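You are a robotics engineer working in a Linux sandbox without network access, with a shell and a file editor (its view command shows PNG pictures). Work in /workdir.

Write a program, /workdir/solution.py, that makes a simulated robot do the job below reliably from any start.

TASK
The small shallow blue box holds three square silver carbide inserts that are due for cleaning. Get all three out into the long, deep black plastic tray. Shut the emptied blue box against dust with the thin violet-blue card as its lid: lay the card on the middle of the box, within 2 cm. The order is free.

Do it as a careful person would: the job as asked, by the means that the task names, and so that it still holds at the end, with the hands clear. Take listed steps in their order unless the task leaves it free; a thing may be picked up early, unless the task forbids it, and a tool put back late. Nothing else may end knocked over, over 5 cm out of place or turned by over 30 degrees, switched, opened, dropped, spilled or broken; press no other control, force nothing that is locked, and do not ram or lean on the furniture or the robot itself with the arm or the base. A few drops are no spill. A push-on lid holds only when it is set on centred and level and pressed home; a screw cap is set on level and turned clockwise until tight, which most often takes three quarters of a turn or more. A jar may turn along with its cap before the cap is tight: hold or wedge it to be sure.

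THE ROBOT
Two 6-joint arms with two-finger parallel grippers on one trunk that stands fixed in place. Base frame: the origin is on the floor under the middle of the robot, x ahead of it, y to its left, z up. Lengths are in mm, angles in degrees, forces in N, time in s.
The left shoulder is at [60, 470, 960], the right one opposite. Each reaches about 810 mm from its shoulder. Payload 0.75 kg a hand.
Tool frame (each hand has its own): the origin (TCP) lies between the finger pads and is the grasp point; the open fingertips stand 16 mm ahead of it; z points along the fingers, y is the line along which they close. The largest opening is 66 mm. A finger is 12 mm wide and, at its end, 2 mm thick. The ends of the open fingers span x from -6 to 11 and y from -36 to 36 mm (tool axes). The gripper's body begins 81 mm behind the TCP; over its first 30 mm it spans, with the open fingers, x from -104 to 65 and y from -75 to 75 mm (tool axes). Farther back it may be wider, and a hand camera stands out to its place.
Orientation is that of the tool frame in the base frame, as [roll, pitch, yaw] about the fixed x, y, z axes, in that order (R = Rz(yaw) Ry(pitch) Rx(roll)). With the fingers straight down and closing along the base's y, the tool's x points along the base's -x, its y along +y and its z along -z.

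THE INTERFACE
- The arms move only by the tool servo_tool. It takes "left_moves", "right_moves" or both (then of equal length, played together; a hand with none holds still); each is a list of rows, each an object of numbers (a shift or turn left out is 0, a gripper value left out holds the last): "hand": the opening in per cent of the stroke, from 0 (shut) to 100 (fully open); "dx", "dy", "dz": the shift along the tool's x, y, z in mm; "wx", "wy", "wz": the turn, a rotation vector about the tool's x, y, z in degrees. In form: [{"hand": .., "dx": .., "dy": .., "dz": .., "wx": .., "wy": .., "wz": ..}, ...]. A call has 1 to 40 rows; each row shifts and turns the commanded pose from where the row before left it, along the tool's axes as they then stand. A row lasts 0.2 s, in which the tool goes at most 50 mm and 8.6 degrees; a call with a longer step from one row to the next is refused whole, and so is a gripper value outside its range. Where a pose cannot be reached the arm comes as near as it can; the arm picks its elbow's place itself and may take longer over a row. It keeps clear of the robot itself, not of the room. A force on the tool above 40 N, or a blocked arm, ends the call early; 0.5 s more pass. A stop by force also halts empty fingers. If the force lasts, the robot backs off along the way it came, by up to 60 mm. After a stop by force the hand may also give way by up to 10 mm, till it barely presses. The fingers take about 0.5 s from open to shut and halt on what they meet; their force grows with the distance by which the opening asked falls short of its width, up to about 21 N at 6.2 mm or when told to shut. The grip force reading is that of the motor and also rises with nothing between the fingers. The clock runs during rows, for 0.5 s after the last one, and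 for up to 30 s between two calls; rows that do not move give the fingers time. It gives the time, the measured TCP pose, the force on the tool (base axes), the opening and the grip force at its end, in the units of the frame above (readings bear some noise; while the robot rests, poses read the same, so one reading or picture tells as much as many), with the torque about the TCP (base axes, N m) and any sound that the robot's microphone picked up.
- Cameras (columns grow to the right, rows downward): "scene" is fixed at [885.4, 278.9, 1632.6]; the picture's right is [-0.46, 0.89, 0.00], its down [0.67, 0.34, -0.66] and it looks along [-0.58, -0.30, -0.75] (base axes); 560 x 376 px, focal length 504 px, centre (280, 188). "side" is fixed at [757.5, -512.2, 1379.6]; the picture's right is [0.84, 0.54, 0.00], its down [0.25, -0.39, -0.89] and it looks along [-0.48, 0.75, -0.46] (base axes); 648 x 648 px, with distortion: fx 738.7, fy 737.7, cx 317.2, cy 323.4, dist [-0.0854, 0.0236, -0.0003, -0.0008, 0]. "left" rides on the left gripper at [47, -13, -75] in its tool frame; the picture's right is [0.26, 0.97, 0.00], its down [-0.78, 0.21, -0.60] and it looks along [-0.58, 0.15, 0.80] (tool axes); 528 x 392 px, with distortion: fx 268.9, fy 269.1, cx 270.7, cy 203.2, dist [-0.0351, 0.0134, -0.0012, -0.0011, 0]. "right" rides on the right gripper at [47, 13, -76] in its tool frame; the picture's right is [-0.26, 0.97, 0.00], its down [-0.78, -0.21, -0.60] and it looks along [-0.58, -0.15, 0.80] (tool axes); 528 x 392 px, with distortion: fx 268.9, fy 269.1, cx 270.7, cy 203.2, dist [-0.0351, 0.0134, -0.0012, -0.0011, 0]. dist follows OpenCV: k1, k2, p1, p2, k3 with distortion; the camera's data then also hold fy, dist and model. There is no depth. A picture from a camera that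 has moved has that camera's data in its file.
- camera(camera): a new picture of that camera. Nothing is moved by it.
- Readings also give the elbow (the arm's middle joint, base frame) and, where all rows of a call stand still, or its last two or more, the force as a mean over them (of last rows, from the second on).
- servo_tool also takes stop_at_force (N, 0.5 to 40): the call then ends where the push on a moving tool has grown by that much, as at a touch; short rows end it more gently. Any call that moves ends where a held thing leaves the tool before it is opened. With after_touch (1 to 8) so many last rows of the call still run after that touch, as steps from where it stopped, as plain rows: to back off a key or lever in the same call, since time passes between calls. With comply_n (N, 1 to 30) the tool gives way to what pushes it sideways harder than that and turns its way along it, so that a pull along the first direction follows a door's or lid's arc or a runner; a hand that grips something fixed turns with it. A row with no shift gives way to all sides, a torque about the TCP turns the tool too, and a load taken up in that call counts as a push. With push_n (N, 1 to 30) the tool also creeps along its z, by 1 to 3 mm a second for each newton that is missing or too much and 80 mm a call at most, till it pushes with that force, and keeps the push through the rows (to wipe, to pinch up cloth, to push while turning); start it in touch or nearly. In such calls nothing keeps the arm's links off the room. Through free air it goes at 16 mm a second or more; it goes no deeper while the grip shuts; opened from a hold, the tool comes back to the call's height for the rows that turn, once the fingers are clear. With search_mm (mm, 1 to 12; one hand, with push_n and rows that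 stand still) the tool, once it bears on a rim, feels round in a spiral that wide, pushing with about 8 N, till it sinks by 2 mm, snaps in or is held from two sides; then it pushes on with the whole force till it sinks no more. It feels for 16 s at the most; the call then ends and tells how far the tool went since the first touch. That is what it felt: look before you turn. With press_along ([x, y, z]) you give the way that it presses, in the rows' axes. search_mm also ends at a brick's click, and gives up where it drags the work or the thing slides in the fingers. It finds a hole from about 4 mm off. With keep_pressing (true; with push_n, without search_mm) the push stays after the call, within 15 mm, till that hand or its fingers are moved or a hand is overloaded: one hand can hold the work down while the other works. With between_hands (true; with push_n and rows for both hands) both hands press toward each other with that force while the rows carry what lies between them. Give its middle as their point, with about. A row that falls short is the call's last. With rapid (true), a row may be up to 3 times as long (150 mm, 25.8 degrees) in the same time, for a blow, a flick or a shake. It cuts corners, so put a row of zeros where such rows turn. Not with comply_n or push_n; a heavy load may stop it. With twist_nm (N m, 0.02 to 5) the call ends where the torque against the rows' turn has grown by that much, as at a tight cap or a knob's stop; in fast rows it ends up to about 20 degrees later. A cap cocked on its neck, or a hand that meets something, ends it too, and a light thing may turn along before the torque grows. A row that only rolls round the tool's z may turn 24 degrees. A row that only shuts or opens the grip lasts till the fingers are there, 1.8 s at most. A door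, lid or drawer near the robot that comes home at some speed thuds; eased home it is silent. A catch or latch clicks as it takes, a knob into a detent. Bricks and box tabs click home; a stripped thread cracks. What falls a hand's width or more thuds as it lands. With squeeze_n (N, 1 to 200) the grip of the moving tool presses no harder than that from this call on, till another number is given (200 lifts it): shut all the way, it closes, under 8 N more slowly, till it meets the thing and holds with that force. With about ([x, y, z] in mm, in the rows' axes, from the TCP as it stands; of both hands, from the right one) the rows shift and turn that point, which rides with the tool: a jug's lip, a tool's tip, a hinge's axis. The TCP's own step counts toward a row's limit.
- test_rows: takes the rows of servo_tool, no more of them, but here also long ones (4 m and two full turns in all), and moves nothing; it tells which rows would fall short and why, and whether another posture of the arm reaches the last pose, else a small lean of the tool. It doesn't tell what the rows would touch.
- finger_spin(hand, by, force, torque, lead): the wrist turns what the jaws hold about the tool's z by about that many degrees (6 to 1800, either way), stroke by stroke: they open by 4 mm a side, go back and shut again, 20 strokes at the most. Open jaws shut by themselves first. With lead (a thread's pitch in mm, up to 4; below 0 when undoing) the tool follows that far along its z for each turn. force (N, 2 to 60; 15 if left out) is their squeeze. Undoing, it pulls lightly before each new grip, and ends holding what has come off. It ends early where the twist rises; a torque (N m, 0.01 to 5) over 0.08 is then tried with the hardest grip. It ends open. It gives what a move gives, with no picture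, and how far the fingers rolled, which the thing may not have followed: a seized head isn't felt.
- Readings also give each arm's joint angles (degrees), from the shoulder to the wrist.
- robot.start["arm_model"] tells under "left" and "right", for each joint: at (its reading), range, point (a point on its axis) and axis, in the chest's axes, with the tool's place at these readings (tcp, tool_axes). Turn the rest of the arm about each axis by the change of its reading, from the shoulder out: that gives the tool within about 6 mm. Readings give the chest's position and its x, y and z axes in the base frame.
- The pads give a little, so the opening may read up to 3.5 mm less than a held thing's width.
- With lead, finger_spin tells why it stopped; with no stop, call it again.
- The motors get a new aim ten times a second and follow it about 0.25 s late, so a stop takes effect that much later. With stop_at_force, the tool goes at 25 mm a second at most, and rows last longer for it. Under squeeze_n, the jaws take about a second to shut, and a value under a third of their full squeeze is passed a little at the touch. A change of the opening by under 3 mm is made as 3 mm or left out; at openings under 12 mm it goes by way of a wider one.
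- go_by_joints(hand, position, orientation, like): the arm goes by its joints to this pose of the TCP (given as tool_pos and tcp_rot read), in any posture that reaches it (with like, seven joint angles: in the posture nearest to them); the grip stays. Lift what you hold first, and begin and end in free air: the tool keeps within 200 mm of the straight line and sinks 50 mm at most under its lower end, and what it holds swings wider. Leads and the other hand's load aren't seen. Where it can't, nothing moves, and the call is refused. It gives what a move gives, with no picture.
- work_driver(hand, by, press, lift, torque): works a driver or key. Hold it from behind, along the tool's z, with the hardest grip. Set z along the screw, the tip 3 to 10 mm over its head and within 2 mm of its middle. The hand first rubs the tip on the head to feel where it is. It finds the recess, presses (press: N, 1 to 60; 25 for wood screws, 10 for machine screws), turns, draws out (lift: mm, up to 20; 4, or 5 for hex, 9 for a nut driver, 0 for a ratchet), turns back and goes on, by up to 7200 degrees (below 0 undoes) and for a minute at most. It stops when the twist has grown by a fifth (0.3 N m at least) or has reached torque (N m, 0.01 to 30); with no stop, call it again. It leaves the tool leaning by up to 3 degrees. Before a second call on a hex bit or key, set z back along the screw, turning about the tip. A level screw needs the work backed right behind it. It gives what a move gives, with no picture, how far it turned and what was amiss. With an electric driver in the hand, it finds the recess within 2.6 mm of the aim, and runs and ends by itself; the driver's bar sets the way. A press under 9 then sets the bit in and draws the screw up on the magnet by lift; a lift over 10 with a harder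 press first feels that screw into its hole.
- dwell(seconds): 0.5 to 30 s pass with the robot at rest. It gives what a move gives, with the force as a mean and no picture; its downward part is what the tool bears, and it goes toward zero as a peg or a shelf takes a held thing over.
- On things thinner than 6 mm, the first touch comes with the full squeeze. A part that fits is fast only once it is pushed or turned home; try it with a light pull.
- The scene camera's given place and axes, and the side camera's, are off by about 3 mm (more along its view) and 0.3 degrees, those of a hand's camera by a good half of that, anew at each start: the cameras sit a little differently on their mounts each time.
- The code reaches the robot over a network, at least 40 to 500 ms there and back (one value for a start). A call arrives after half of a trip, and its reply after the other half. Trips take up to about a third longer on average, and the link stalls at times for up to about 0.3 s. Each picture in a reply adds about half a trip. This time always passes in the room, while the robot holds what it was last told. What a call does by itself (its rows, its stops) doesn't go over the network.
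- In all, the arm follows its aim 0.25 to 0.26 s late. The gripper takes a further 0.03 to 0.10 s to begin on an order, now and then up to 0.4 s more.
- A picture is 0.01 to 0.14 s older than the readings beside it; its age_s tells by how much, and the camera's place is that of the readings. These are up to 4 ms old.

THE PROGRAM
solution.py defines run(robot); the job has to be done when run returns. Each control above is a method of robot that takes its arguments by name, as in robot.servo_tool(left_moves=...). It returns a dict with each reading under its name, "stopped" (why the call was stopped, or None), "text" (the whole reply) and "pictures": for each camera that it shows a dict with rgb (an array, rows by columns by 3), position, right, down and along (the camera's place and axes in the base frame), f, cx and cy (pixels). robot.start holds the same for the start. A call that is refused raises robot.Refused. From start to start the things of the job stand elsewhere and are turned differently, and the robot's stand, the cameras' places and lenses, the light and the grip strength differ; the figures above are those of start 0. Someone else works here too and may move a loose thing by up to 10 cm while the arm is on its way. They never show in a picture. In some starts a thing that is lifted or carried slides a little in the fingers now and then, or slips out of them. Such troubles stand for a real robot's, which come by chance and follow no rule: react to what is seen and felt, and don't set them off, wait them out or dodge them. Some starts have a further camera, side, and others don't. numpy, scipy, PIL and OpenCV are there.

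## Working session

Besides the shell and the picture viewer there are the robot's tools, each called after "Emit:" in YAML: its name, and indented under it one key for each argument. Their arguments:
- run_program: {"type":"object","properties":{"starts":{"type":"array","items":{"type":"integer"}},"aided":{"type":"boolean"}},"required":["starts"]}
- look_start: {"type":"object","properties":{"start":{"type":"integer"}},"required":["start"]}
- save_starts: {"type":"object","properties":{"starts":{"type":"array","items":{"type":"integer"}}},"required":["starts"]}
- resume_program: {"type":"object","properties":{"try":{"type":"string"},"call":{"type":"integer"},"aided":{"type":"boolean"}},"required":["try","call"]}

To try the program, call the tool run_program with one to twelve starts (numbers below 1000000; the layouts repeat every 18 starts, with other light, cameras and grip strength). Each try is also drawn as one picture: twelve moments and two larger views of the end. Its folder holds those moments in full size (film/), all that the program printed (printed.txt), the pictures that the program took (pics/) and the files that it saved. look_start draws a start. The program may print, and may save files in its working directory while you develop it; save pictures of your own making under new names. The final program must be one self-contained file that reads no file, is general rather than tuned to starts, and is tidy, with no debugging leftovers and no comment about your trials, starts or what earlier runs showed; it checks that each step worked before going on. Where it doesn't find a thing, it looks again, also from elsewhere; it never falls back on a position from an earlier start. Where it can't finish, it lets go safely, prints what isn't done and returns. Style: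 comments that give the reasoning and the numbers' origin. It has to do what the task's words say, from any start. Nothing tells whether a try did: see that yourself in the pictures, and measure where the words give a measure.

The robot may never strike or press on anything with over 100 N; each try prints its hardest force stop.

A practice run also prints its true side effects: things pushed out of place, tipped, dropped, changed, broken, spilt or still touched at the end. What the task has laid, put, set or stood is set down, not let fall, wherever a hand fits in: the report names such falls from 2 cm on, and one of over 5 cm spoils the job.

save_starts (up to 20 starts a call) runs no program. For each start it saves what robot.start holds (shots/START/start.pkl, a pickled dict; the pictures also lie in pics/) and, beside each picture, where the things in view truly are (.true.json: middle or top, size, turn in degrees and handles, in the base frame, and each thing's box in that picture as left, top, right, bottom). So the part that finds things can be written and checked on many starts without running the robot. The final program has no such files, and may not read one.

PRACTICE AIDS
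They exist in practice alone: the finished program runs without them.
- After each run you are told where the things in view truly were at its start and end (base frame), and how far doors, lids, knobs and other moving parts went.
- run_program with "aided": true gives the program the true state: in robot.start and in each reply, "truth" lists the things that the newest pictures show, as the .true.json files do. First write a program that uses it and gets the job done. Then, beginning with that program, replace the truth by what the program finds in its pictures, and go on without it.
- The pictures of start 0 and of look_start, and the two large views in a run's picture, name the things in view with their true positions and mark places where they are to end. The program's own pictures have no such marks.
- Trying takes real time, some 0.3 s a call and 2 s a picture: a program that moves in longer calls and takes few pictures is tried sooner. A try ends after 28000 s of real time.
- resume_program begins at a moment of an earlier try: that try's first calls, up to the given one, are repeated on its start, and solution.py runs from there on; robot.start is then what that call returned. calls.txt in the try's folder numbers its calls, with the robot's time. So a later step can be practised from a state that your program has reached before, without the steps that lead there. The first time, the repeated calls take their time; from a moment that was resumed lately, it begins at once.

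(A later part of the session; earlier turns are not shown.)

```bash
cd /workdir && ls . src dev && wc -l src/* && cat build.sh && cat src/a_head.py src/b_vision.py
```

```text
.:
__pycache__
build.sh
dev
pics
runs
shots
solution.py
src
start0
summ.py

dev:
base.py
col.py
exp1.py
exp2.py
exp3.py
exp4.py
inject.py
kin.py
lags.py
lay.py
lib.py
mont.py
near.py
pic.py
reach.py
replay.py
show.sh
t1.py
t2.py
t3.py
t4.py
tau.py
ti.py
tl.py
tplan.py
tt1.py
tt2.py
tt3.py
tt4.py
tv1.py
tv2.py
wrap.py

src:
a_head.py
b_vision.py
c_finger.py
d_arm.py
e_plan.py
f_job.py
   51 src/a_head.py
  372 src/b_vision.py
   80 src/c_finger.py
  307 src/d_arm.py
  113 src/e_plan.py
  580 src/f_job.py
 1503 total
#!/bin/bash
# ./build.sh dev | final | <extra files>
cd /workdir; S="src/a_head.py src/b_vision.py src/c_finger.py src/d_arm.py src/e_plan.py src/f_job.py"
if [ "$1" = final ]; then cat $S | grep -v '# DEV$' > solution.py
elif [ "$1" = dev ]; then cat $S dev/wrap.py > solution.py
else cat $S "$@" dev/wrap.py > solution.py; fi
python3 -m py_compile solution.py; date
"""Move three carbide inserts from the blue box into the black tray, then shut the box with the card.

Units are mm, degrees, N and s; places are in the base frame unless a comment says otherwise.
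"""
from functools import cache
from itertools import pairwise, product

import cv2
import numpy as np
from scipy.spatial.transform import Rotation

UP = np.array([0.0, 0.0, 1.0])


class Trouble(Exception):
    """A step that didn't work."""


# ---------------------------------------------------------------- geometry

def turn(vector):
    """Rotation matrix of a rotation vector in degrees."""
    return cv2.Rodrigues(np.radians(np.array(vector, float)))[0]


def turn_of(matrix):
    """Rotation vector, in degrees, of a rotation matrix."""
    return Rotation.from_matrix(matrix).as_rotvec(degrees=True)


def unit(vector):
    return vector / max(np.linalg.norm(vector), 1e-9)


def heading(yaw):
    """Level unit vector at this angle from the base's x."""
    return np.array([np.cos(np.radians(yaw)), np.sin(np.radians(yaw)), 0.0])


def wrap(angle, period):
    """The angle brought into +-period/2."""
    return (angle + period / 2) % period - period / 2


def rounded_outline(length, width, radius, z):
    """Points round a rectangle with rounded corners, its length along x."""
    points = []
    for start, sx, sy in ((0, 1, 1), (90, -1, 1), (180, -1, -1), (270, 1, -1)):
        corner = np.array([sx * (length / 2 - radius), sy * (width / 2 - radius), z])
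        points += [corner + radius * heading(start + a) for a in (0, 30, 60, 90)]
    return np.array(points)


# ---------------------------------------------------------------- the things

class Kind:
    """Outer measures of a thing, and the convex hull that gives its outline in a picture."""

    def __init__(self, name, length, width, height, corner, sides_show=True):
        self.name, self.length, self.width, self.height, self.corner = name, length, width, height, corner
        top = rounded_outline(length, width, corner, height)
        self.hull = np.vstack([top - sides_show * height * UP, top])
        self.rim = np.linspace(top, np.roll(top, 1, axis=0), 12).reshape(-1, 3)
        self.period = 90 if length == width else 180


# Measures of the things, with corner radii read off close-up pictures.
BOX = Kind("box", 85.0, 60.0, 16.0, 4.0)
TRAY = Kind("tray", 250.0, 108.0, 69.0, 16.0)
CARD = Kind("card", 96.0, 54.0, 4.0, 0.5)
INSERT = Kind("insert", 15.0, 15.0, 2.4, 0.1, sides_show=False)
WALL = 4.0          # the floors of box and tray are this thick, and their walls no thicker
ROUGH = 20.0        # a fixed camera and a hand's may differ by this much on a thing's place


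class Thing:
    """A thing standing level: the middle of its underside and the heading of its length."""

    def __init__(self, kind, foot, yaw, score=0.0):
        self.kind, self.foot, self.yaw, self.score = kind, np.array(foot, float), float(yaw), score

    def to_base(self, points):
        return np.asarray(points, float) @ turn(UP * self.yaw).T + self.foot

    def to_own(self, points):
        return (np.asarray(points, float) - self.foot) @ turn(UP * self.yaw)

    def corners(self):
        return self.to_base(self.kind.hull)

    def outside(self, points):
        """Level distance from the thing's outline; below 0 within it."""
        k = self.kind
        beyond = np.abs(self.to_own(points)[..., :2]) - [k.length / 2 - k.corner, k.width / 2 - k.corner]
        return np.linalg.norm(np.maximum(beyond, 0), axis=-1) + np.minimum(beyond.max(-1), 0) - k.corner

    def distance(self, other):
        return np.linalg.norm((self.foot - other.foot)[:2])

    def agrees_with(self, other):
        return self.distance(other) < ROUGH and abs(wrap(self.yaw - other.yaw, self.kind.period)) < 7

    def shifted(self, by):
        return Thing(self.kind, self.foot + by, self.yaw, self.score)

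    def at_height(self, z):
        return self.shifted(UP * (z - self.foot[2]))

    def turned_like(self, other):
        """The same thing, told by that one of its equal headings which is nearest to the other's."""
        return Thing(self.kind, self.foot, other.yaw + wrap(self.yaw - other.yaw, self.kind.period), self.score)

    def __repr__(self):
        return "%s at (%.1f, %.1f, %.1f), turned %.1f" % (self.kind.name, *self.foot, self.yaw)


# ---------------------------------------------------------------- seeing

class View:
    """A picture with its camera. `hidden` marks the pixels where something known stands in the way."""

    def __init__(self, picture):
        self.rgb = np.ascontiguousarray(picture["rgb"], np.uint8)
        self.position = np.array(picture["position"], float)
        axes = np.column_stack([picture["right"], picture["down"], picture["along"]])
        self.axes = Rotation.from_matrix(axes).as_matrix()
        self.focal = np.array([picture["f"], picture.get("fy", picture["f"])], float)
        self.centre = np.array([picture["cx"], picture["cy"]], float)
        self.dist = np.array(picture.get("dist", np.zeros(5)), float)
        self.smooth = cv2.GaussianBlur(self.rgb.astype(np.float32), (0, 0), 0.7)
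        self.hidden = np.zeros(self.rgb.shape[:2], np.uint8)

    def project(self, points):
        local = (np.asarray(points, float) - self.position) @ self.axes
        depth = np.maximum(local[..., 2], 1.0)
        x, y = local[..., 0] / depth, local[..., 1] / depth
        # The lens polynomial holds only within the picture, whose corners lie at r^2 = 1.7 at most.
        r2 = np.minimum(x * x + y * y, 2.0)
        k1, k2, p1, p2, k3 = self.dist
        gain = 1 + r2 * (k1 + r2 * (k2 + r2 * k3))
        xy = np.clip(x * y, -1, 1)
        u = x * gain + 2 * p1 * xy + p2 * (r2 + 2 * np.minimum(x * x, r2))
        v = y * gain + 2 * p2 * xy + p1 * (r2 + 2 * np.minimum(y * y, r2))
        return np.stack([u, v], -1) * self.focal + self.centre

    def in_front(self, points):
        """Corners of the points' convex hull, cut off 10 mm ahead of the camera: nothing behind it has a pixel."""
        depth = (points - self.position) @ self.axes[:, 2] - 10
        ahead = depth > 0
        share = depth[ahead, None] / (depth[ahead, None] - depth[~ahead])
        cuts = points[ahead, None] + share[..., None] * (points[~ahead] - points[ahead, None])
        return np.vstack([points[ahead], cuts.reshape(-1, 3)])

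    def hide(self, points, margin):
        """Mark the convex hull of these points, grown by a margin in pixels, as hidden."""
        pixels = self.project(self.in_front(points))
        if len(pixels):
            hull = cv2.convexHull(pixels.astype(np.int32))
            cv2.fillConvexPoly(self.hidden, hull, 1)
            cv2.polylines(self.hidden, [hull], True, 1, 2 * margin + 1)

    def shows(self, pixels):
        """Which of an array (rows, columns, 2) of pixel places are in the picture and not hidden."""
        return sample((self.hidden == 0).astype(np.float32), pixels) > 0.99

    def evidence(self, kind):
        """For each pixel: 1 has the thing's colour, -1 has not, 0 may be something in front of it."""
        hue, saturation, value = cv2.split(cv2.cvtColor(self.smooth, cv2.COLOR_RGB2HSV))
        # Under the room's lights the box has a hue of 212 to 217 degrees and the card of 236 to 261.
        blue = (hue > 195) & (hue < 226) & (saturation > 0.27) & (value > 35)
        violet = (hue > 228) & (hue < 285) & (saturation > 0.13) & (value > 60)
        # The tray and the robot mostly have a quarter of the bench's brightness. The tray's floor, lit
        # by the bench, reaches 0.6 of it, as shadows do. Only dark wood has a saturation over 0.55.
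        share = value / np.percentile(value, 98)
        dark = (share < 0.62) & ~blue & ~violet
        if kind is TRAY:
            votes = np.where(dark & (saturation * value < 0.5 * value + 3), np.clip((0.55 - share) / 0.15, 0, 1), -1.0)
        else:
            votes = np.where(dark, 0.0, -1.0)
            patches = cv2.morphologyEx((blue if kind is BOX else violet).astype(np.uint8), cv2.MORPH_OPEN, np.ones((3, 3)))
            # Filling each patch's hull counts the inserts as part of the box.
            for contour in cv2.findContours(patches, cv2.RETR_EXTERNAL, cv2.CHAIN_APPROX_SIMPLE)[0]:
                cv2.fillConvexPoly(votes, cv2.convexHull(contour), 1.0)
        return (votes * (self.hidden == 0)).astype(np.float32)

    def contrast(self, kind, ground=None, log=False):
        """A grey picture in which a thing is bright against its ground: the box, the tray or (None) the bench.

        On the log scale, in per cent, a contrast is the same in the hand's shadow and at any exposure.
        """
        if kind is TRAY:
            # Brightness tells the rim from shadows on the bench, and colour from dark wood beside it.
            value = self.smooth.max(2)
            value = np.where(self.evidence(TRAY) >= 0, value, np.maximum(value, 0.6 * np.percentile(value, 98)))
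            return cv2.GaussianBlur(-100 * np.log(value + 10), (0, 0), 0.7)
        if kind is CARD and ground is BOX:
            return 50 * cv2.GaussianBlur(self.evidence(CARD), (0, 0), 0.7)
        red, _, blue = cv2.split(100 * np.log(self.smooth + 10) if log else self.smooth)
        if ground is TRAY:
            return blue
        return red - blue / 2 if ground is BOX else blue - red


def sample(image, pixels):
    """Values of an image at an array (rows, columns, 2) of pixel places; 0 outside it."""
    return cv2.remap(image, np.clip(pixels, -9000, 9000).astype(np.float32), None, cv2.INTER_LINEAR)


def level_grid(middle, reach, step):
    """Points of a level square grid round a middle; x grows with the column and y with the row."""
    ticks = step * np.arange(-np.ceil(reach / step), np.ceil(reach / step) + 1)
    x, y = np.meshgrid(ticks, ticks)
    return np.stack([x, y, 0 * x], -1) + middle


def stencils(kind, yaw, step, band, hole=0.0):
    """Weights for the mean over a thing's footprint, and for the mean over a band round it."""
    grid = level_grid(np.zeros(3), np.hypot(kind.length, kind.width) / 2 + band, step)
    distance = Thing(kind, np.zeros(3), yaw).outside(grid)
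    inner = np.clip(0.5 - distance / step, 0, 1)
    ring = np.clip(0.5 + (band - distance) / step, 0, 1) - inner
    inner *= np.linalg.norm(grid, axis=-1) >= hole
    return inner / inner.sum(), ring / ring.sum()


def footprint_votes(views, kind, grid):
    """The pictures' evidence that each grid point lies under a thing.

    That is so only if both the point and the one at the thing's height fall within its outline, so
    the lesser vote of the two levels gives the footprint without any smear from perspective.
    """
    votes = 0
    for view in views:
        evidence = view.evidence(kind)
        votes += np.minimum(*(sample(evidence, view.project(grid + UP * h)) for h in (0, kind.height)))
    return np.clip(votes, -1, 1)


def locate(views, guess, reach, swing=90):
    """The best fit of a thing within `reach` and `swing` degrees of a guess; its score is the share seen."""
    kind = guess.kind
    step = kind.width / 30
    grid = level_grid(guess.foot, reach + 0.75 * kind.length, step)
    allowed = (np.abs(grid - guess.foot).max(-1) <= reach).astype(np.uint8)
    votes = footprint_votes(views, kind, grid)
    # The thing's colour may occur round it, but another colour can't on it: that counts the more.
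    inside, around = np.minimum(votes, 2.5 * votes), np.maximum(votes, 0)
    # Where only a part shows, many places fit alike; a slight pull then keeps the guess.
    pull = 0.03 * np.linalg.norm(grid - guess.foot, axis=-1) / reach

    def best_at(yaw):
        inner, ring = stencils(kind, yaw, step, 5 * step)
        scores = cv2.filter2D(inside, -1, inner) - cv2.filter2D(around, -1, ring) - pull
        _, score, _, (column, row) = cv2.minMaxLoc(scores, allowed)
        return Thing(kind, grid[row, column], yaw, score)

    best = lambda yaws: max(map(best_at, yaws), key=lambda thing: thing.score)
    rough = best(guess.yaw + np.arange(-90, 90, 10)).yaw if swing > 10 else guess.yaw
    return best(rough + np.linspace(-1, 1, 9) * min(swing, 6))


def contradicted(view, thing):
    """The share of a thing's visible footprint, its border left out, where another colour shows."""
    grid = level_grid(thing.foot, 0.6 * thing.kind.length, thing.kind.width / 30)
    votes = footprint_votes([view], thing.kind, grid)[thing.outside(grid) < -0.06 * thing.kind.width]
    return (votes < -0.5).sum() / max((np.abs(votes) > 0.5).sum(), 1)


def find_edges(image, pixels, normals, reach):
    """From each pixel, the steepest fall of the image along its normal: its place and its height."""
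    offsets = np.arange(-reach, reach + 0.01, 0.25)
    line = pixels[:, None] + normals[:, None] * offsets[None, :, None]
    fall = sample(image, line - normals[:, None]) - sample(image, line + normals[:, None])
    peak = fall.max(1)
    # The centroid of the peak's upper part places the edge to about a tenth of a pixel.
    weight = np.maximum(fall - 0.6 * peak[:, None], 0) * (np.abs(offsets - offsets[fall.argmax(1), None]) < 2)
    shift = (weight * offsets).sum(1) / np.maximum(weight.sum(1), 1e-6)
    return pixels + normals * shift[:, None], peak


def fit_edges(project, start, spread, guess, edges, normals):
    """Parameters that bring projected points onto their edges, held to `start` within `spread`."""
    x = guess.copy()
    misfit = lambda values: ((project(values) - edges) * normals).sum(1)
    for _ in range(5):
        error = misfit(x)
        slope = np.column_stack([(misfit(x + d) - error) / 0.01 for d in 0.01 * np.eye(len(x))])
        # Cauchy weights drop false edges. Neighbouring points share their errors, so each is
        # trusted to a pixel only.
        weight = 1 / (1 + (error / max(0.4, 1.5 * np.median(np.abs(error)))) ** 2)
        normal = slope.T @ (slope * weight[:, None]) + np.diag(spread ** -2.0)
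        x -= np.linalg.solve(normal, slope.T @ (weight * error) + (x - start) / spread ** 2)
    return x, np.abs(misfit(x))


def edge_normals(view, points, ahead):
    """Normals in the picture of edges that run from each point toward the one ahead of it."""
    along = view.project(ahead) - view.project(points)
    return along[:, ::-1] * [1, -1] / np.maximum(np.linalg.norm(along, axis=1, keepdims=True), 1e-9)


def outline_points(view, corners):
    """Points about 3 px apart along the outline of a convex body, with outward normals in the picture."""
    corners = view.in_front(corners)
    pixels = view.project(corners)
    ring = cv2.convexHull(pixels.astype(np.float32), returnPoints=False).ravel() if len(pixels) else []
    points, ahead = [np.zeros((0, 3))], [np.zeros((0, 3))]
    for a, b in zip(ring, np.roll(ring, -1)):
        length = np.linalg.norm(pixels[b] - pixels[a])
        if length > 8:
            shares = np.linspace(0, 1, min(int(length / 3), 150) + 2)[1:-1, None]
            points.append(corners[a] + shares * (corners[b] - corners[a]))
            ahead.append(points[-1] + 0.001 * (corners[b] - corners[a]))
    return np.vstack(points), edge_normals(view, np.vstack(points), np.vstack(ahead))


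# A fit is believed when this share of the visible outline lies on edges.
GOOD_FIT = 0.6


def refine(view, thing, pivot, place=30.0, height=0.01, tilt=0.01, reaches=(10, 6, 3, 2), ground=None):
    """Fit a thing's outline to its edges in one picture, held to the guess within the given spreads.

    The thing stands level, so any tilt that the fit needs is an error in the hand's read
    orientation. Returns the thing, whose score is the share of its visible outline that was found,
    and the turn about the pivot that puts the view right.
    """
    image = view.contrast(thing.kind, ground)
    start = np.r_[thing.foot, thing.yaw, 0, 0]
    spread = np.array([place, place, height, place / 2, tilt, tilt])

    def as_seen(x, own):
        return (Thing(thing.kind, x[:3], x[3]).to_base(own) - pivot) @ turn([x[4], x[5], 0]) + pivot

    x = start.copy()
    for reach in reaches:
        points, normals = outline_points(view, as_seen(x, thing.kind.hull))
        if len(points) < 12:
            break
        own = Thing(thing.kind, x[:3], x[3]).to_own((points - pivot) @ turn([x[4], x[5], 0]).T + pivot)
        edges, fall = find_edges(image, view.project(points), normals, reach)
        visible = view.shows(edges[:, None] + normals[:, None] * [[-3], [3]]).all(1)
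        use = visible & (fall > 8)
        if use.sum() < 12:
            break
        x, error = fit_edges(lambda v: view.project(as_seen(v, own[use])), start, spread, x, edges[use], normals[use])
    else:
        # Inserts show whole; of the larger things a part will do.
        least = 0.8 if thing.kind is INSERT else 0.1 if thing.kind is TRAY else 0.35
        share = (error < reaches[-1] / 2).sum() / max(visible.sum(), least * len(points))
        return Thing(thing.kind, x[:3], x[3], share), turn([x[4], x[5], 0])
    return Thing(thing.kind, thing.foot, thing.yaw), np.eye(3)


def fit_insert(view, guess, ground):
    """An insert's place from the edges of its upper face; the guess, with no score, where these don't fit.

    Its sides are bevelled, so upside down it shows a face of 13 mm. The fit takes that for a greater
    distance, and is then brought back along the line of sight.
    """
    fitted, _ = refine(view, guess, view.position, height=40.0, reaches=(5, 3, 2), ground=ground)
    eye = view.position - INSERT.height * UP
    scale = (guess.foot[2] - eye[2]) / (fitted.foot[2] - eye[2])
    insert = Thing(INSERT, eye + scale * (fitted.foot - eye), fitted.yaw, fitted.score)
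    dbg('        scale %.2f' % scale)  # DEV
    if fitted.score > GOOD_FIT and 0.75 < scale < 1.15 and insert.distance(guess) < 4:
        return insert
    return Thing(INSERT, guess.foot, guess.yaw)


# An insert stands out by about 70 % in the box or the tray and 25 % on the bench; over a third of that must show.
LEAST_CONTRAST = {BOX: 25, TRAY: 25, None: 9}


def find_inserts(view, ground, middle, reach):
    """The inserts within reach of a middle, on the floor of the box or the tray or (ground None) on the bench."""
    kind = ground and ground.kind
    step = 0.75
    grid = level_grid(middle, reach + INSERT.length, step)
    pixels = view.project(grid + UP * INSERT.height)
    seen = view.shows(pixels)
    if ground:
        seen &= ground.outside(grid) < -WALL / 2
    allowed = seen & (np.abs(grid - middle).max(-1) <= reach)
    if not allowed.any():
        return []
    image = sample(view.contrast(INSERT, kind, log=True), pixels)
    blank = np.median(image[seen])
    image[~seen] = blank
    # The stencils leave out the countersunk hole, 9 mm across, through which the ground shows.
    weights = {yaw: np.subtract(*stencils(INSERT, yaw, step, 2.0, 4.5)) for yaw in range(0, 90, 10)}

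    def best_at(yaw):
        _, score, _, (column, row) = cv2.minMaxLoc(cv2.filter2D(image, -1, weights[yaw]), allowed.astype(np.uint8))
        return Thing(INSERT, grid[row, column], yaw, score)

    found = []
    for _ in range(8):
        best = max(map(best_at, weights), key=lambda thing: thing.score)
        if best.score < LEAST_CONTRAST[kind]:
            break
        # Inserts may touch: blanking this one lets its neighbour stand out.
        image[best.outside(grid) < 0.5] = blank
        allowed &= best.outside(grid) > 4
        insert = fit_insert(view, best, kind)
        dbg('      cand', best, round(best.score), '->', insert.foot, round(insert.yaw), round(insert.score, 2))  # DEV
        # Whatever isn't blue in the box is an insert, even if it lies aslant and its outline doesn't fit.
        if insert.score > GOOD_FIT or kind is BOX:
            found.append(insert)
    return found


def fit_tray(view, guess, pivot):
    """The tray's rim in a view from above it, near a guess.

    Shadows and dark things beside the rim make false edges, and a single fit may settle on them.
    Only the true place fits on both sides at once, so the best of several starts is taken.
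    """
    rough = locate([view], guess, 30, 6)
    starts = [Thing(TRAY, rough.to_base([0, side, 0]), guess.yaw + swing) for side in (0, 5, -5) for swing in (0, 3, -3)]
    # From so near, the hand's own errors of height and tilt show, and the fit must allow for them.
    fits = [refine(view, start, pivot, place=5.0, height=4.0, tilt=0.7, reaches=(12, 7, 4, 3))[0] for start in starts]
    return max(fits, key=lambda fit: fit.score).at_height(guess.foot[2])
```

```bash
cd /workdir && cat src/c_finger.py src/d_arm.py
```

```text
# ---------------------------------------------------------------- the gripper

# Three edges of a fingertip that the hand camera sees against the work, triangulated from its
# pictures at several openings. Tool frame, with y counted outward from half the opening.
TIP_EDGES = np.array([[[7.8, 0.0, 16.0], [-2.0, 0.0, 16.0]],
                      [[-2.0, 0.0, 16.0], [-12.8, 3.0, -14.0]],
                      [[13.8, 15.2, -14.0], [7.8, 2.05, 16.0]]])
# The finger's corners at its tip, its knee and its root, in the same frame.
FINGER = np.array([[[7.8, 0, 16], [-2, 0, 16], [-2, 2, 16], [7.8, 2, 16]],
                   [[17, 4, -28], [-18, 4, -28], [-18, 21, -28], [17, 21, -28]],
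                   [[27, 4, -52], [-27, 4, -52], [-27, 27, -52], [27, 27, -52]]], float)
# The finger's slide and the rail behind it, which fill the lower corners of the hand camera's pictures.
SLIDE = np.array([[22, 45, -45], [-90, 20, -60], [-90, 120, -60], [0, 120, -45]], float)

# The middle between the two fingertips' ends: the point by which the hand is steered.
TIP = np.array([2.9, 0.0, 16.0])
TIP_HALF_WIDTH = 4.9
STROKE = 66.0
# The undersides of the gripper's rail, its middle, the camera and the housing opposite, within the
# given envelope (x from -104 to 65, y within 75): x from, x to, half width, z.
BODY_PARTS = ((-25, 25, 75, -78), (-30, 30, 50, -78), (40, 65, 25, -70), (-104, -30, 22, -81))
BODY = np.vstack([np.linspace(a, b, 2 + int(np.abs(np.subtract(a, b)).max() / 6))
                  for low, high, half, z in BODY_PARTS
                  for a, b in pairwise([(low, half, z), (high, half, z), (high, -half, z), (low, -half, z), (low, half, z)])]) - TIP


def on_finger(points, opening, side):
    """Tool-frame places of finger points, for the finger on the tool's +y (side 1) or -y (side -1)."""
    return (points + [0, opening / 2, 0]) * [1, side, 1]


@cache
def finger_points(opening):
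    """Points on the fingers' surface, from TIP along the tool's axes, close enough to check clearances."""
    rings = [FINGER[0] + share * (FINGER[1] - FINGER[0]) for share in (0, 0.05, 0.15, 0.27, 0.4, 0.6, 0.8)]
    rings += [FINGER[1] + share * (FINGER[2] - FINGER[1]) for share in (0, 0.25, 0.5, 0.75, 1)]
    rings += [FINGER[2] - [0, 0, back] for back in (8, 16)]
    rings = np.array(rings)
    finger = np.vstack([rings, (rings + np.roll(rings, 1, axis=1)) / 2]).reshape(-1, 3)
    return np.vstack([on_finger(finger, opening, -1), on_finger(finger, opening, 1)]) - TIP


def tip_edge_points(opening):
    """Points along the tip edges of both fingers, each with a second one a little farther along."""
    shares = np.linspace(0.12, 0.88, 10)[:, None]
    points, ahead = [], []
    for side in (-1, 1):
        for a, b in on_finger(TIP_EDGES, opening, side):
            points.append(a + shares * (b - a))
            ahead.append(points[-1] + 0.01 * side * (b - a))
    return np.vstack(points), np.vstack(ahead)


def calibrate(view, opening):
    """Shift and turn a view, given in the tool frame, till the fingertips lie on their edges.

    Returns the share of edge points that fit, on the finger where it is lower.
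    """
    image = -view.smooth.max(2)
    points, ahead = tip_edge_points(opening)
    normals = -edge_normals(view, points, ahead)
    # The mount is known to about 2 mm, which is 6 px: first find the best shift within 15 px.
    shifts = level_grid(np.zeros(3), 15, 1).reshape(-1, 1, 3)[..., :2]
    pixels = view.project(points) + shifts
    fall = sample(image, pixels - 2 * normals) - sample(image, pixels + 2 * normals)
    shift = shifts[np.clip(fall, -50, 50).sum(1).argmax()]
    moved = lambda x, p: (p - view.position - x[:3]) @ turn(x[3:]) + view.position
    x = np.zeros(6)
    for reach in (6, 3, 2):
        edges, height = find_edges(image, view.project(moved(x, points)) + shift, normals, reach)
        use, shift = height > 15, 0
        if use.sum() < 20:
            return 0.0
        x, error = fit_edges(lambda v: view.project(moved(v, points[use])), np.zeros(6),
                             np.array([4, 4, 4, 0.2, 0.2, 0.2]), x, edges[use], normals[use])
    view.position, view.axes = view.position + x[:3], turn(x[3:]) @ view.axes
    use[use] = error < 0.7
    return use.reshape(2, -1).mean(1).min()


# ---------------------------------------------------------------- the arms

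class Pose:
    """The place of TIP, the heading of the tool's x, and a level rotation vector that tilts the hand."""

    def __init__(self, tip, yaw, tilt=(0, 0, 0)):
        self.tip, self.yaw, self.tilt = np.array(tip, float), float(yaw), np.array(tilt, float)
        self.axes = turn(self.tilt) @ np.column_stack([heading(yaw), heading(yaw - 90), -UP])

    @classmethod
    def of(cls, tip, axes):
        axis = np.cross(-UP, axes[:, 2])
        tilt = unit(axis) * np.degrees(np.arccos(np.clip(-axes[2, 2], -1, 1)))
        x = turn(-tilt) @ axes[:, 0]
        return cls(tip, np.degrees(np.arctan2(x[1], x[0])), tilt)

    def shifted(self, by):
        return Pose(self.tip + by, self.yaw, self.tilt)

    def at_height(self, z):
        return self.shifted(UP * (z - self.tip[2]))

    def toward(self, other, share, swing):
        """The pose this share of the way to another, with a turn by `swing` in all."""
        return Pose(self.tip + share * (other.tip - self.tip), self.yaw + share * swing,
                    self.tilt + share * (other.tilt - self.tilt))

    def distance(self, other):
        return np.linalg.norm((self.tip - other.tip)[:2])

    def to_base(self, points):
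        return self.tip + points @ self.axes.T


class Chain:
    """Kinematics of one arm's six turning joints, from the robot's own arm model."""

    def __init__(self, start, side):
        model = start["arm_model"][side]
        chest, frame = np.array(start["chest position"]), np.array(start["chest axes"])
        self.used = [i for i, (low, high) in enumerate(model["range"]) if high > low]
        self.rest = np.array(model["at"])[self.used]
        self.range = np.array(model["range"])[self.used]
        self.points = np.array(model["point"])[self.used] @ frame + chest
        self.hinges = np.array(model["axis"])[self.used] @ frame
        self.tcp = np.array(model["tcp"]) @ frame + chest
        self.axes = Rotation.from_matrix((np.array(model["tool_axes"]) @ frame).T).as_matrix()
        shoulder, elbow, wrist = self.points[[1, 2, 4]]
        self.shoulder, self.hand_length = shoulder, np.linalg.norm(self.tcp - wrist)
        self.stretch = np.linalg.norm(elbow - shoulder) + np.linalg.norm(wrist - elbow)

    def forward(self, joints):
        """The TCP's place and axes, and each joint's point and axis."""
        rotation, shift, points, hinges = np.eye(3), np.zeros(3), [], []
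        for point, hinge, angle in zip(self.points, self.hinges, joints - self.rest):
            points.append(rotation @ point + shift)
            hinges.append(rotation @ hinge)
            step = turn(hinge * angle)
            shift, rotation = shift + rotation @ (point - step @ point), rotation @ step
        return rotation @ self.tcp + shift, rotation @ self.axes, np.array(points), np.array(hinges)

    def inverse(self, tcp, axes, near):
        """Joint angles for a pose, found by damped Newton steps from a posture near it."""
        joints = np.array(near, float)
        for _ in range(50):
            place, rotation, points, hinges = self.forward(joints)
            error = np.r_[tcp - place, turn_of(axes @ rotation.T)]
            if np.abs(error).max() < 0.005:
                break
            slope = np.vstack([np.radians(np.cross(hinges, place - points)).T, hinges.T])
            step = np.linalg.solve(slope.T @ slope + 1e-3 * np.eye(6), slope.T @ error)
            joints += step * min(1.0, 15 / max(np.abs(step).max(), 1e-9))
        return joints


class Arm:
    """One arm, steered in joint space so that each joint's friction can be made up for."""

    # Friction holds a joint short of its aim. These are the leads that it needs going down and going
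    # up, measured with slow sweeps; each free move improves them, within 0.6 degrees.
    LEADS = np.array([(-0.12, -1.9, -0.35, -0.05, -0.25, -0.25), (0.15, 0.4, 0.25, 0.15, 0.25, 0.15)])
    # Errors that shift the fingertips by under 0.4 mm aren't worth a new aim.
    SMALL = np.array([0.04, 0.08, 0.06, 0.12, 0.1, 0.3])
    SHOULDER = np.eye(6)[1]
    # The straighter the elbow, the more of the joints' friction shows as force; under 40 degrees that
    # alone can pass the 40 N that stop a move. This much spare reach keeps it bent by 45.
    EASY = 30.0

    def __init__(self, robot, side):
        self.robot, self.side = robot, side
        self.sign = 1 if side == "left" else -1
        self.chain = Chain(robot.start, side)
        self.lead = self.LEADS.copy()
        self.skew = np.eye(3)       # turns the read orientation into the true one
        self.levelled = False
        self.mounts = []            # (weight, place, axes) of the camera in the tool frame
        self.read(robot.start)
        self.aim = self.joints.copy()

    def read(self, reply):
        self.angles = reply[self.side + "_joint angles"]
        self.tcp = np.array(reply[self.side + "_tool_pos"], float)
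        self.axes = Rotation.from_euler("xyz", reply[self.side + "_tcp_rot"], degrees=True).as_matrix()
        self.opening = reply[self.side + "_opening"]
        self.joints = self.chain.inverse(self.tcp, self.axes, np.array(self.angles)[self.chain.used])

    def pose(self):
        axes = self.skew @ self.axes
        return Pose.of(self.tcp + axes @ TIP, axes)

    # -- what the arm can reach

    def bearing(self, point):
        return np.degrees(np.arctan2(*(point - self.chain.shoulder)[1::-1]))

    def twist(self, pose):
        """About the angle that the last joint needs: 0 with the tool's x toward the shoulder."""
        return wrap(pose.yaw - 180 - self.bearing(pose.tip), 360)

    def swing(self, start, goal):
        """The turn from one pose to another by way of the last joint's middle, which keeps it off its stops."""
        return self.twist(goal) - self.twist(start) + self.bearing(goal.tip) - self.bearing(start.tip)

    def spare(self, pose):
        """How much farther the wrist could go with the elbow still bent by 26 degrees."""
        wrist = pose.tip - pose.axes @ TIP - self.chain.hand_length * self.skew.T @ pose.axes[:, 2]
        return self.chain.stretch * np.cos(np.radians(13)) - np.linalg.norm(wrist - self.chain.shoulder)

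    def joints_for(self, pose, near):
        return self.chain.inverse(pose.tip - pose.axes @ TIP, self.skew.T @ pose.axes, near)

    def reaches(self, pose):
        if self.spare(pose) < 0:
            return False
        # Start from a half-bent arm that points at the pose.
        joints = self.joints_for(pose, np.array([-self.bearing(pose.tip), 35, 65, 0, 80, self.twist(pose)]))
        return np.all((joints > self.chain.range[:, 0] + 4) & (joints < self.chain.range[:, 1] - 4))

    def leaned(self, pose, spare):
        """The pose, with the fingers pointing outward as much as is needed to reach it with this much to spare."""
        outward = heading(self.bearing(pose.tip) - 90)
        for extra in range(50):
            tried = Pose(pose.tip, pose.yaw, pose.tilt + extra * outward)
            if self.spare(tried) >= spare:
                return tried
        raise Trouble("the %s arm can't reach (%.0f, %.0f, %.0f)" % (self.side, *pose.tip))

    def vantage(self, point, height):
        """A pose from which the camera sees a point, and 60 mm round it, just ahead of the fingertips.

        The camera goes on the side away from the shoulder, where leaning the hand for more reach
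        turns its view down onto the work. 20 degrees are kept from the last joint's stop.
        """
        bearing = self.bearing(point)
        yaw = -self.sign * max(90, 20 - self.sign * bearing)
        for lean in range(0, 45, 3):
            pose = Pose(point, yaw, lean * heading(bearing - 90))
            pose = pose.shifted(pose.axes[:, 2] * height / pose.axes[2, 2] + 22 * heading(yaw))
            if self.spare(pose) > self.EASY:
                break
        return pose

    # -- moving

    def send(self, aims, rest, opening=None, **options):
        """Play joint aims as rows of servo_tool, then stand still for `rest` rows."""
        rows = []
        tcp, axes = self.chain.forward(self.aim)[:2]
        for aim in aims:
            next_tcp, next_axes = self.chain.forward(aim)[:2]
            rotation = turn_of(axes.T @ next_axes)
            # A change of lead can make a step longer than a row may be (50 mm, 8.6 degrees).
            parts = int(max(np.linalg.norm(next_tcp - tcp) / 48, np.linalg.norm(rotation) / 8.4)) + 1
            for part in range(parts):
                shift = (axes @ turn(rotation * part / parts)).T @ (next_tcp - tcp) / parts
                rows.append(dict(zip(("dx", "dy", "dz", "wx", "wy", "wz"), map(float, np.r_[shift, rotation / parts]))))
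            tcp, axes, self.aim = next_tcp, next_axes, aim
        rows += [{"dx": 0.0} for _ in range(rest)]
        if opening is not None:
            rows[0]["hand"] = float(np.clip(100 * opening / STROKE, 0, 100))
        for first in range(0, len(rows), 40):
            try:
                reply = self.robot.servo_tool(**{self.side + "_moves": rows[first:first + 40]}, **options)
                self.read(reply)
                reason = reply["stopped"]
            except self.robot.Refused as refusal:
                reason = str(refusal)
            if reason:
                self.rebase()
                raise Trouble("a move didn't finish: " + reason)

    def rebase(self):
        """Rows count from the commanded pose, which a stop leaves unknown: command one outright."""
        tcp, axes = self.tcp + 5 * UP, self.axes
        try:
            reply = self.robot.go_by_joints(hand=self.side, position=tcp.tolist(), like=list(self.angles),
                                            orientation=Rotation.from_matrix(axes).as_euler("xyz", degrees=True).tolist())
        except self.robot.Refused:
            self.aim = self.joints.copy()
            return
        self.read(reply)
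        self.aim = self.joints.copy() if reply["stopped"] else self.chain.inverse(tcp, axes, self.joints)

    def drive(self, pose, speed, opening=None, free=True):
        """One straight move, at `speed` mm/s."""
        start = self.pose()
        swing = self.swing(start, pose)
        count = 1 + int(max(np.linalg.norm(pose.tip - start.tip) / (0.2 * speed),
                            (abs(swing) + np.linalg.norm(pose.tilt - start.tilt)) / 7))
        spare = np.clip(min(self.spare(start), self.spare(pose)) - 1, 0, self.EASY)
        wanted, aim, aims = self.joints, self.aim, []
        expected, way = self.joints.copy(), np.zeros(6, int)
        for share in np.arange(1, count + 1) / count:
            wanted = self.joints_for(self.leaned(start.toward(pose, share, swing), spare), wanted)
            moves = np.abs(wanted - expected) > self.SMALL
            way[moves] = np.sign(wanted - expected)[moves]
            expected[moves] = wanted[moves]
            aim = np.where(moves, wanted + np.where(way > 0, self.lead[1], self.lead[0]), aim)
            aims.append(aim)
        self.send(aims, 2, opening)
        if free:
            for joint in np.flatnonzero(way):
                self.lead[int(way[joint] > 0), joint] += 0.5 * (expected[joint] - self.joints[joint])
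            self.lead = np.clip(self.lead, self.LEADS - 0.6, self.LEADS + 0.6)

    def go(self, pose, within=5.0, speed=150.0, opening=None):
        """Move through free air till the readings put the tip this near the pose (twice that in height)."""
        for _ in range(5):
            self.drive(pose, speed, opening)
            if np.linalg.norm((self.pose().tip - pose.tip) * [1, 1, 0.5]) < within:
                break

    def grip(self, opening, **options):
        self.send([], 4, opening, **options)

    def lower(self, floor, depth):
        """Let the tip down from just above `floor` till it bears lightly, or is `depth` below that.

        The force reading is mostly friction, so the touch is told from the tip's staying behind.
        Only the shoulder turns: the other joints stay put, and with them the tip's place. Going
        down it mostly lags under 0.6 degrees, so 0.9 without the tip sinking is a touch of a few
        newtons. Stretched out it can stick for 1 degree: a touch well above the floor must bear more.
        """
        level, shoulder = self.pose().tip[2], self.joints[1]
        per_mm = np.degrees(1 / np.linalg.norm((self.tcp - self.chain.shoulder)[:2]))
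        # Where no touch is wanted (a depth below 0), the first step stops short and the others are finer.
        stride = 2.0 if depth > 0 else 0.8
        step = shoulder + 0.2 + per_mm * max(level - floor + 3 * min(depth, 0), 0) - self.aim[1]
        for _ in range(25):
            self.send([self.aim + step * self.SHOULDER], 2)
            step, z = stride * per_mm, self.pose().tip[2]
            dbg('      lower z-floor %.1f' % (z - floor), self.pose().tip[:2], 'lag %.2f %.2f' % (self.aim[1] - shoulder, self.aim[1] - self.joints[1]))  # DEV
            if z < floor - depth:
                break
            if z < level - 0.7:
                level, shoulder = z, self.joints[1]
            elif self.aim[1] - shoulder > (0.9 if z < floor + 2.5 else 1.7):
                return True
        return False

    # -- the hand camera

    def look(self, empty=True):
        """A picture from the hand camera, placed by the calibrated mount and the known skew."""
        view = View(self.robot.camera(camera=self.side)["pictures"][self.side])
        view.position, view.axes = self.axes.T @ (view.position - self.tcp), self.axes.T @ view.axes
        if empty and self.opening > 18:
            share = calibrate(view, self.opening)
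            if share > 0.5:
                # A wide opening measures the camera's distance best.
                self.mounts.append(((share * self.opening) ** 2, view.position, view.axes))
        if self.mounts:
            weights, places, axes = zip(*self.mounts)
            view.position = np.average(places, 0, weights)
            view.axes = Rotation.from_matrix(axes).mean(weights).as_matrix()
        for side in (-1, 1):
            finger = on_finger(FINGER, self.opening, side)
            view.hide(np.vstack(finger[:2]), 1)
            view.hide(np.vstack([*finger[1:], on_finger(SLIDE, self.opening, side)]), 2)
        axes = self.skew @ self.axes
        view.position, view.axes = self.tcp + axes @ view.position, axes @ view.axes
        return view

    def level_by(self, view, thing):
        """Fit a thing in this arm's view, and take from a good fit the hand's true tilt.

        The readings are up to 6 degrees off at first; later that changes by about a degree with the posture.
        """
        spread = 0.7 if self.levelled else 4.0
        fitted, correction = refine(view, thing, self.tcp, height=8.0, tilt=spread)
        dbg('    fit', fitted, '%.2f/%.2f' % (thing.score, fitted.score), turn_of(correction @ self.skew))  # DEV
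        if fitted.score < GOOD_FIT or np.linalg.norm(turn_of(correction)) > 3 + 2 * spread:
            return Thing(thing.kind, thing.foot, thing.yaw)
        self.skew, self.levelled = correction @ self.skew, True
        view.position, view.axes = self.tcp + correction @ (view.position - self.tcp), correction @ view.axes
        return fitted

    def hide_in(self, view):
        """Mark this arm, as a row of 80 mm cubes and the gripper's hull, as covering part of a fixed camera's picture."""
        points = self.chain.forward(self.joints)[2]
        cube = 40 * np.array(np.meshgrid(*[(-1, 1)] * 3)).reshape(3, -1).T
        for a, b in zip(points[[0, 2, 4]], points[[2, 4, 5]]):
            for centre in np.linspace(a, b, 10):
                view.hide(centre + cube, 1)
        view.hide(self.pose().to_base(np.vstack([finger_points(self.opening), BODY, BODY - 40 * UP])), 3)
```

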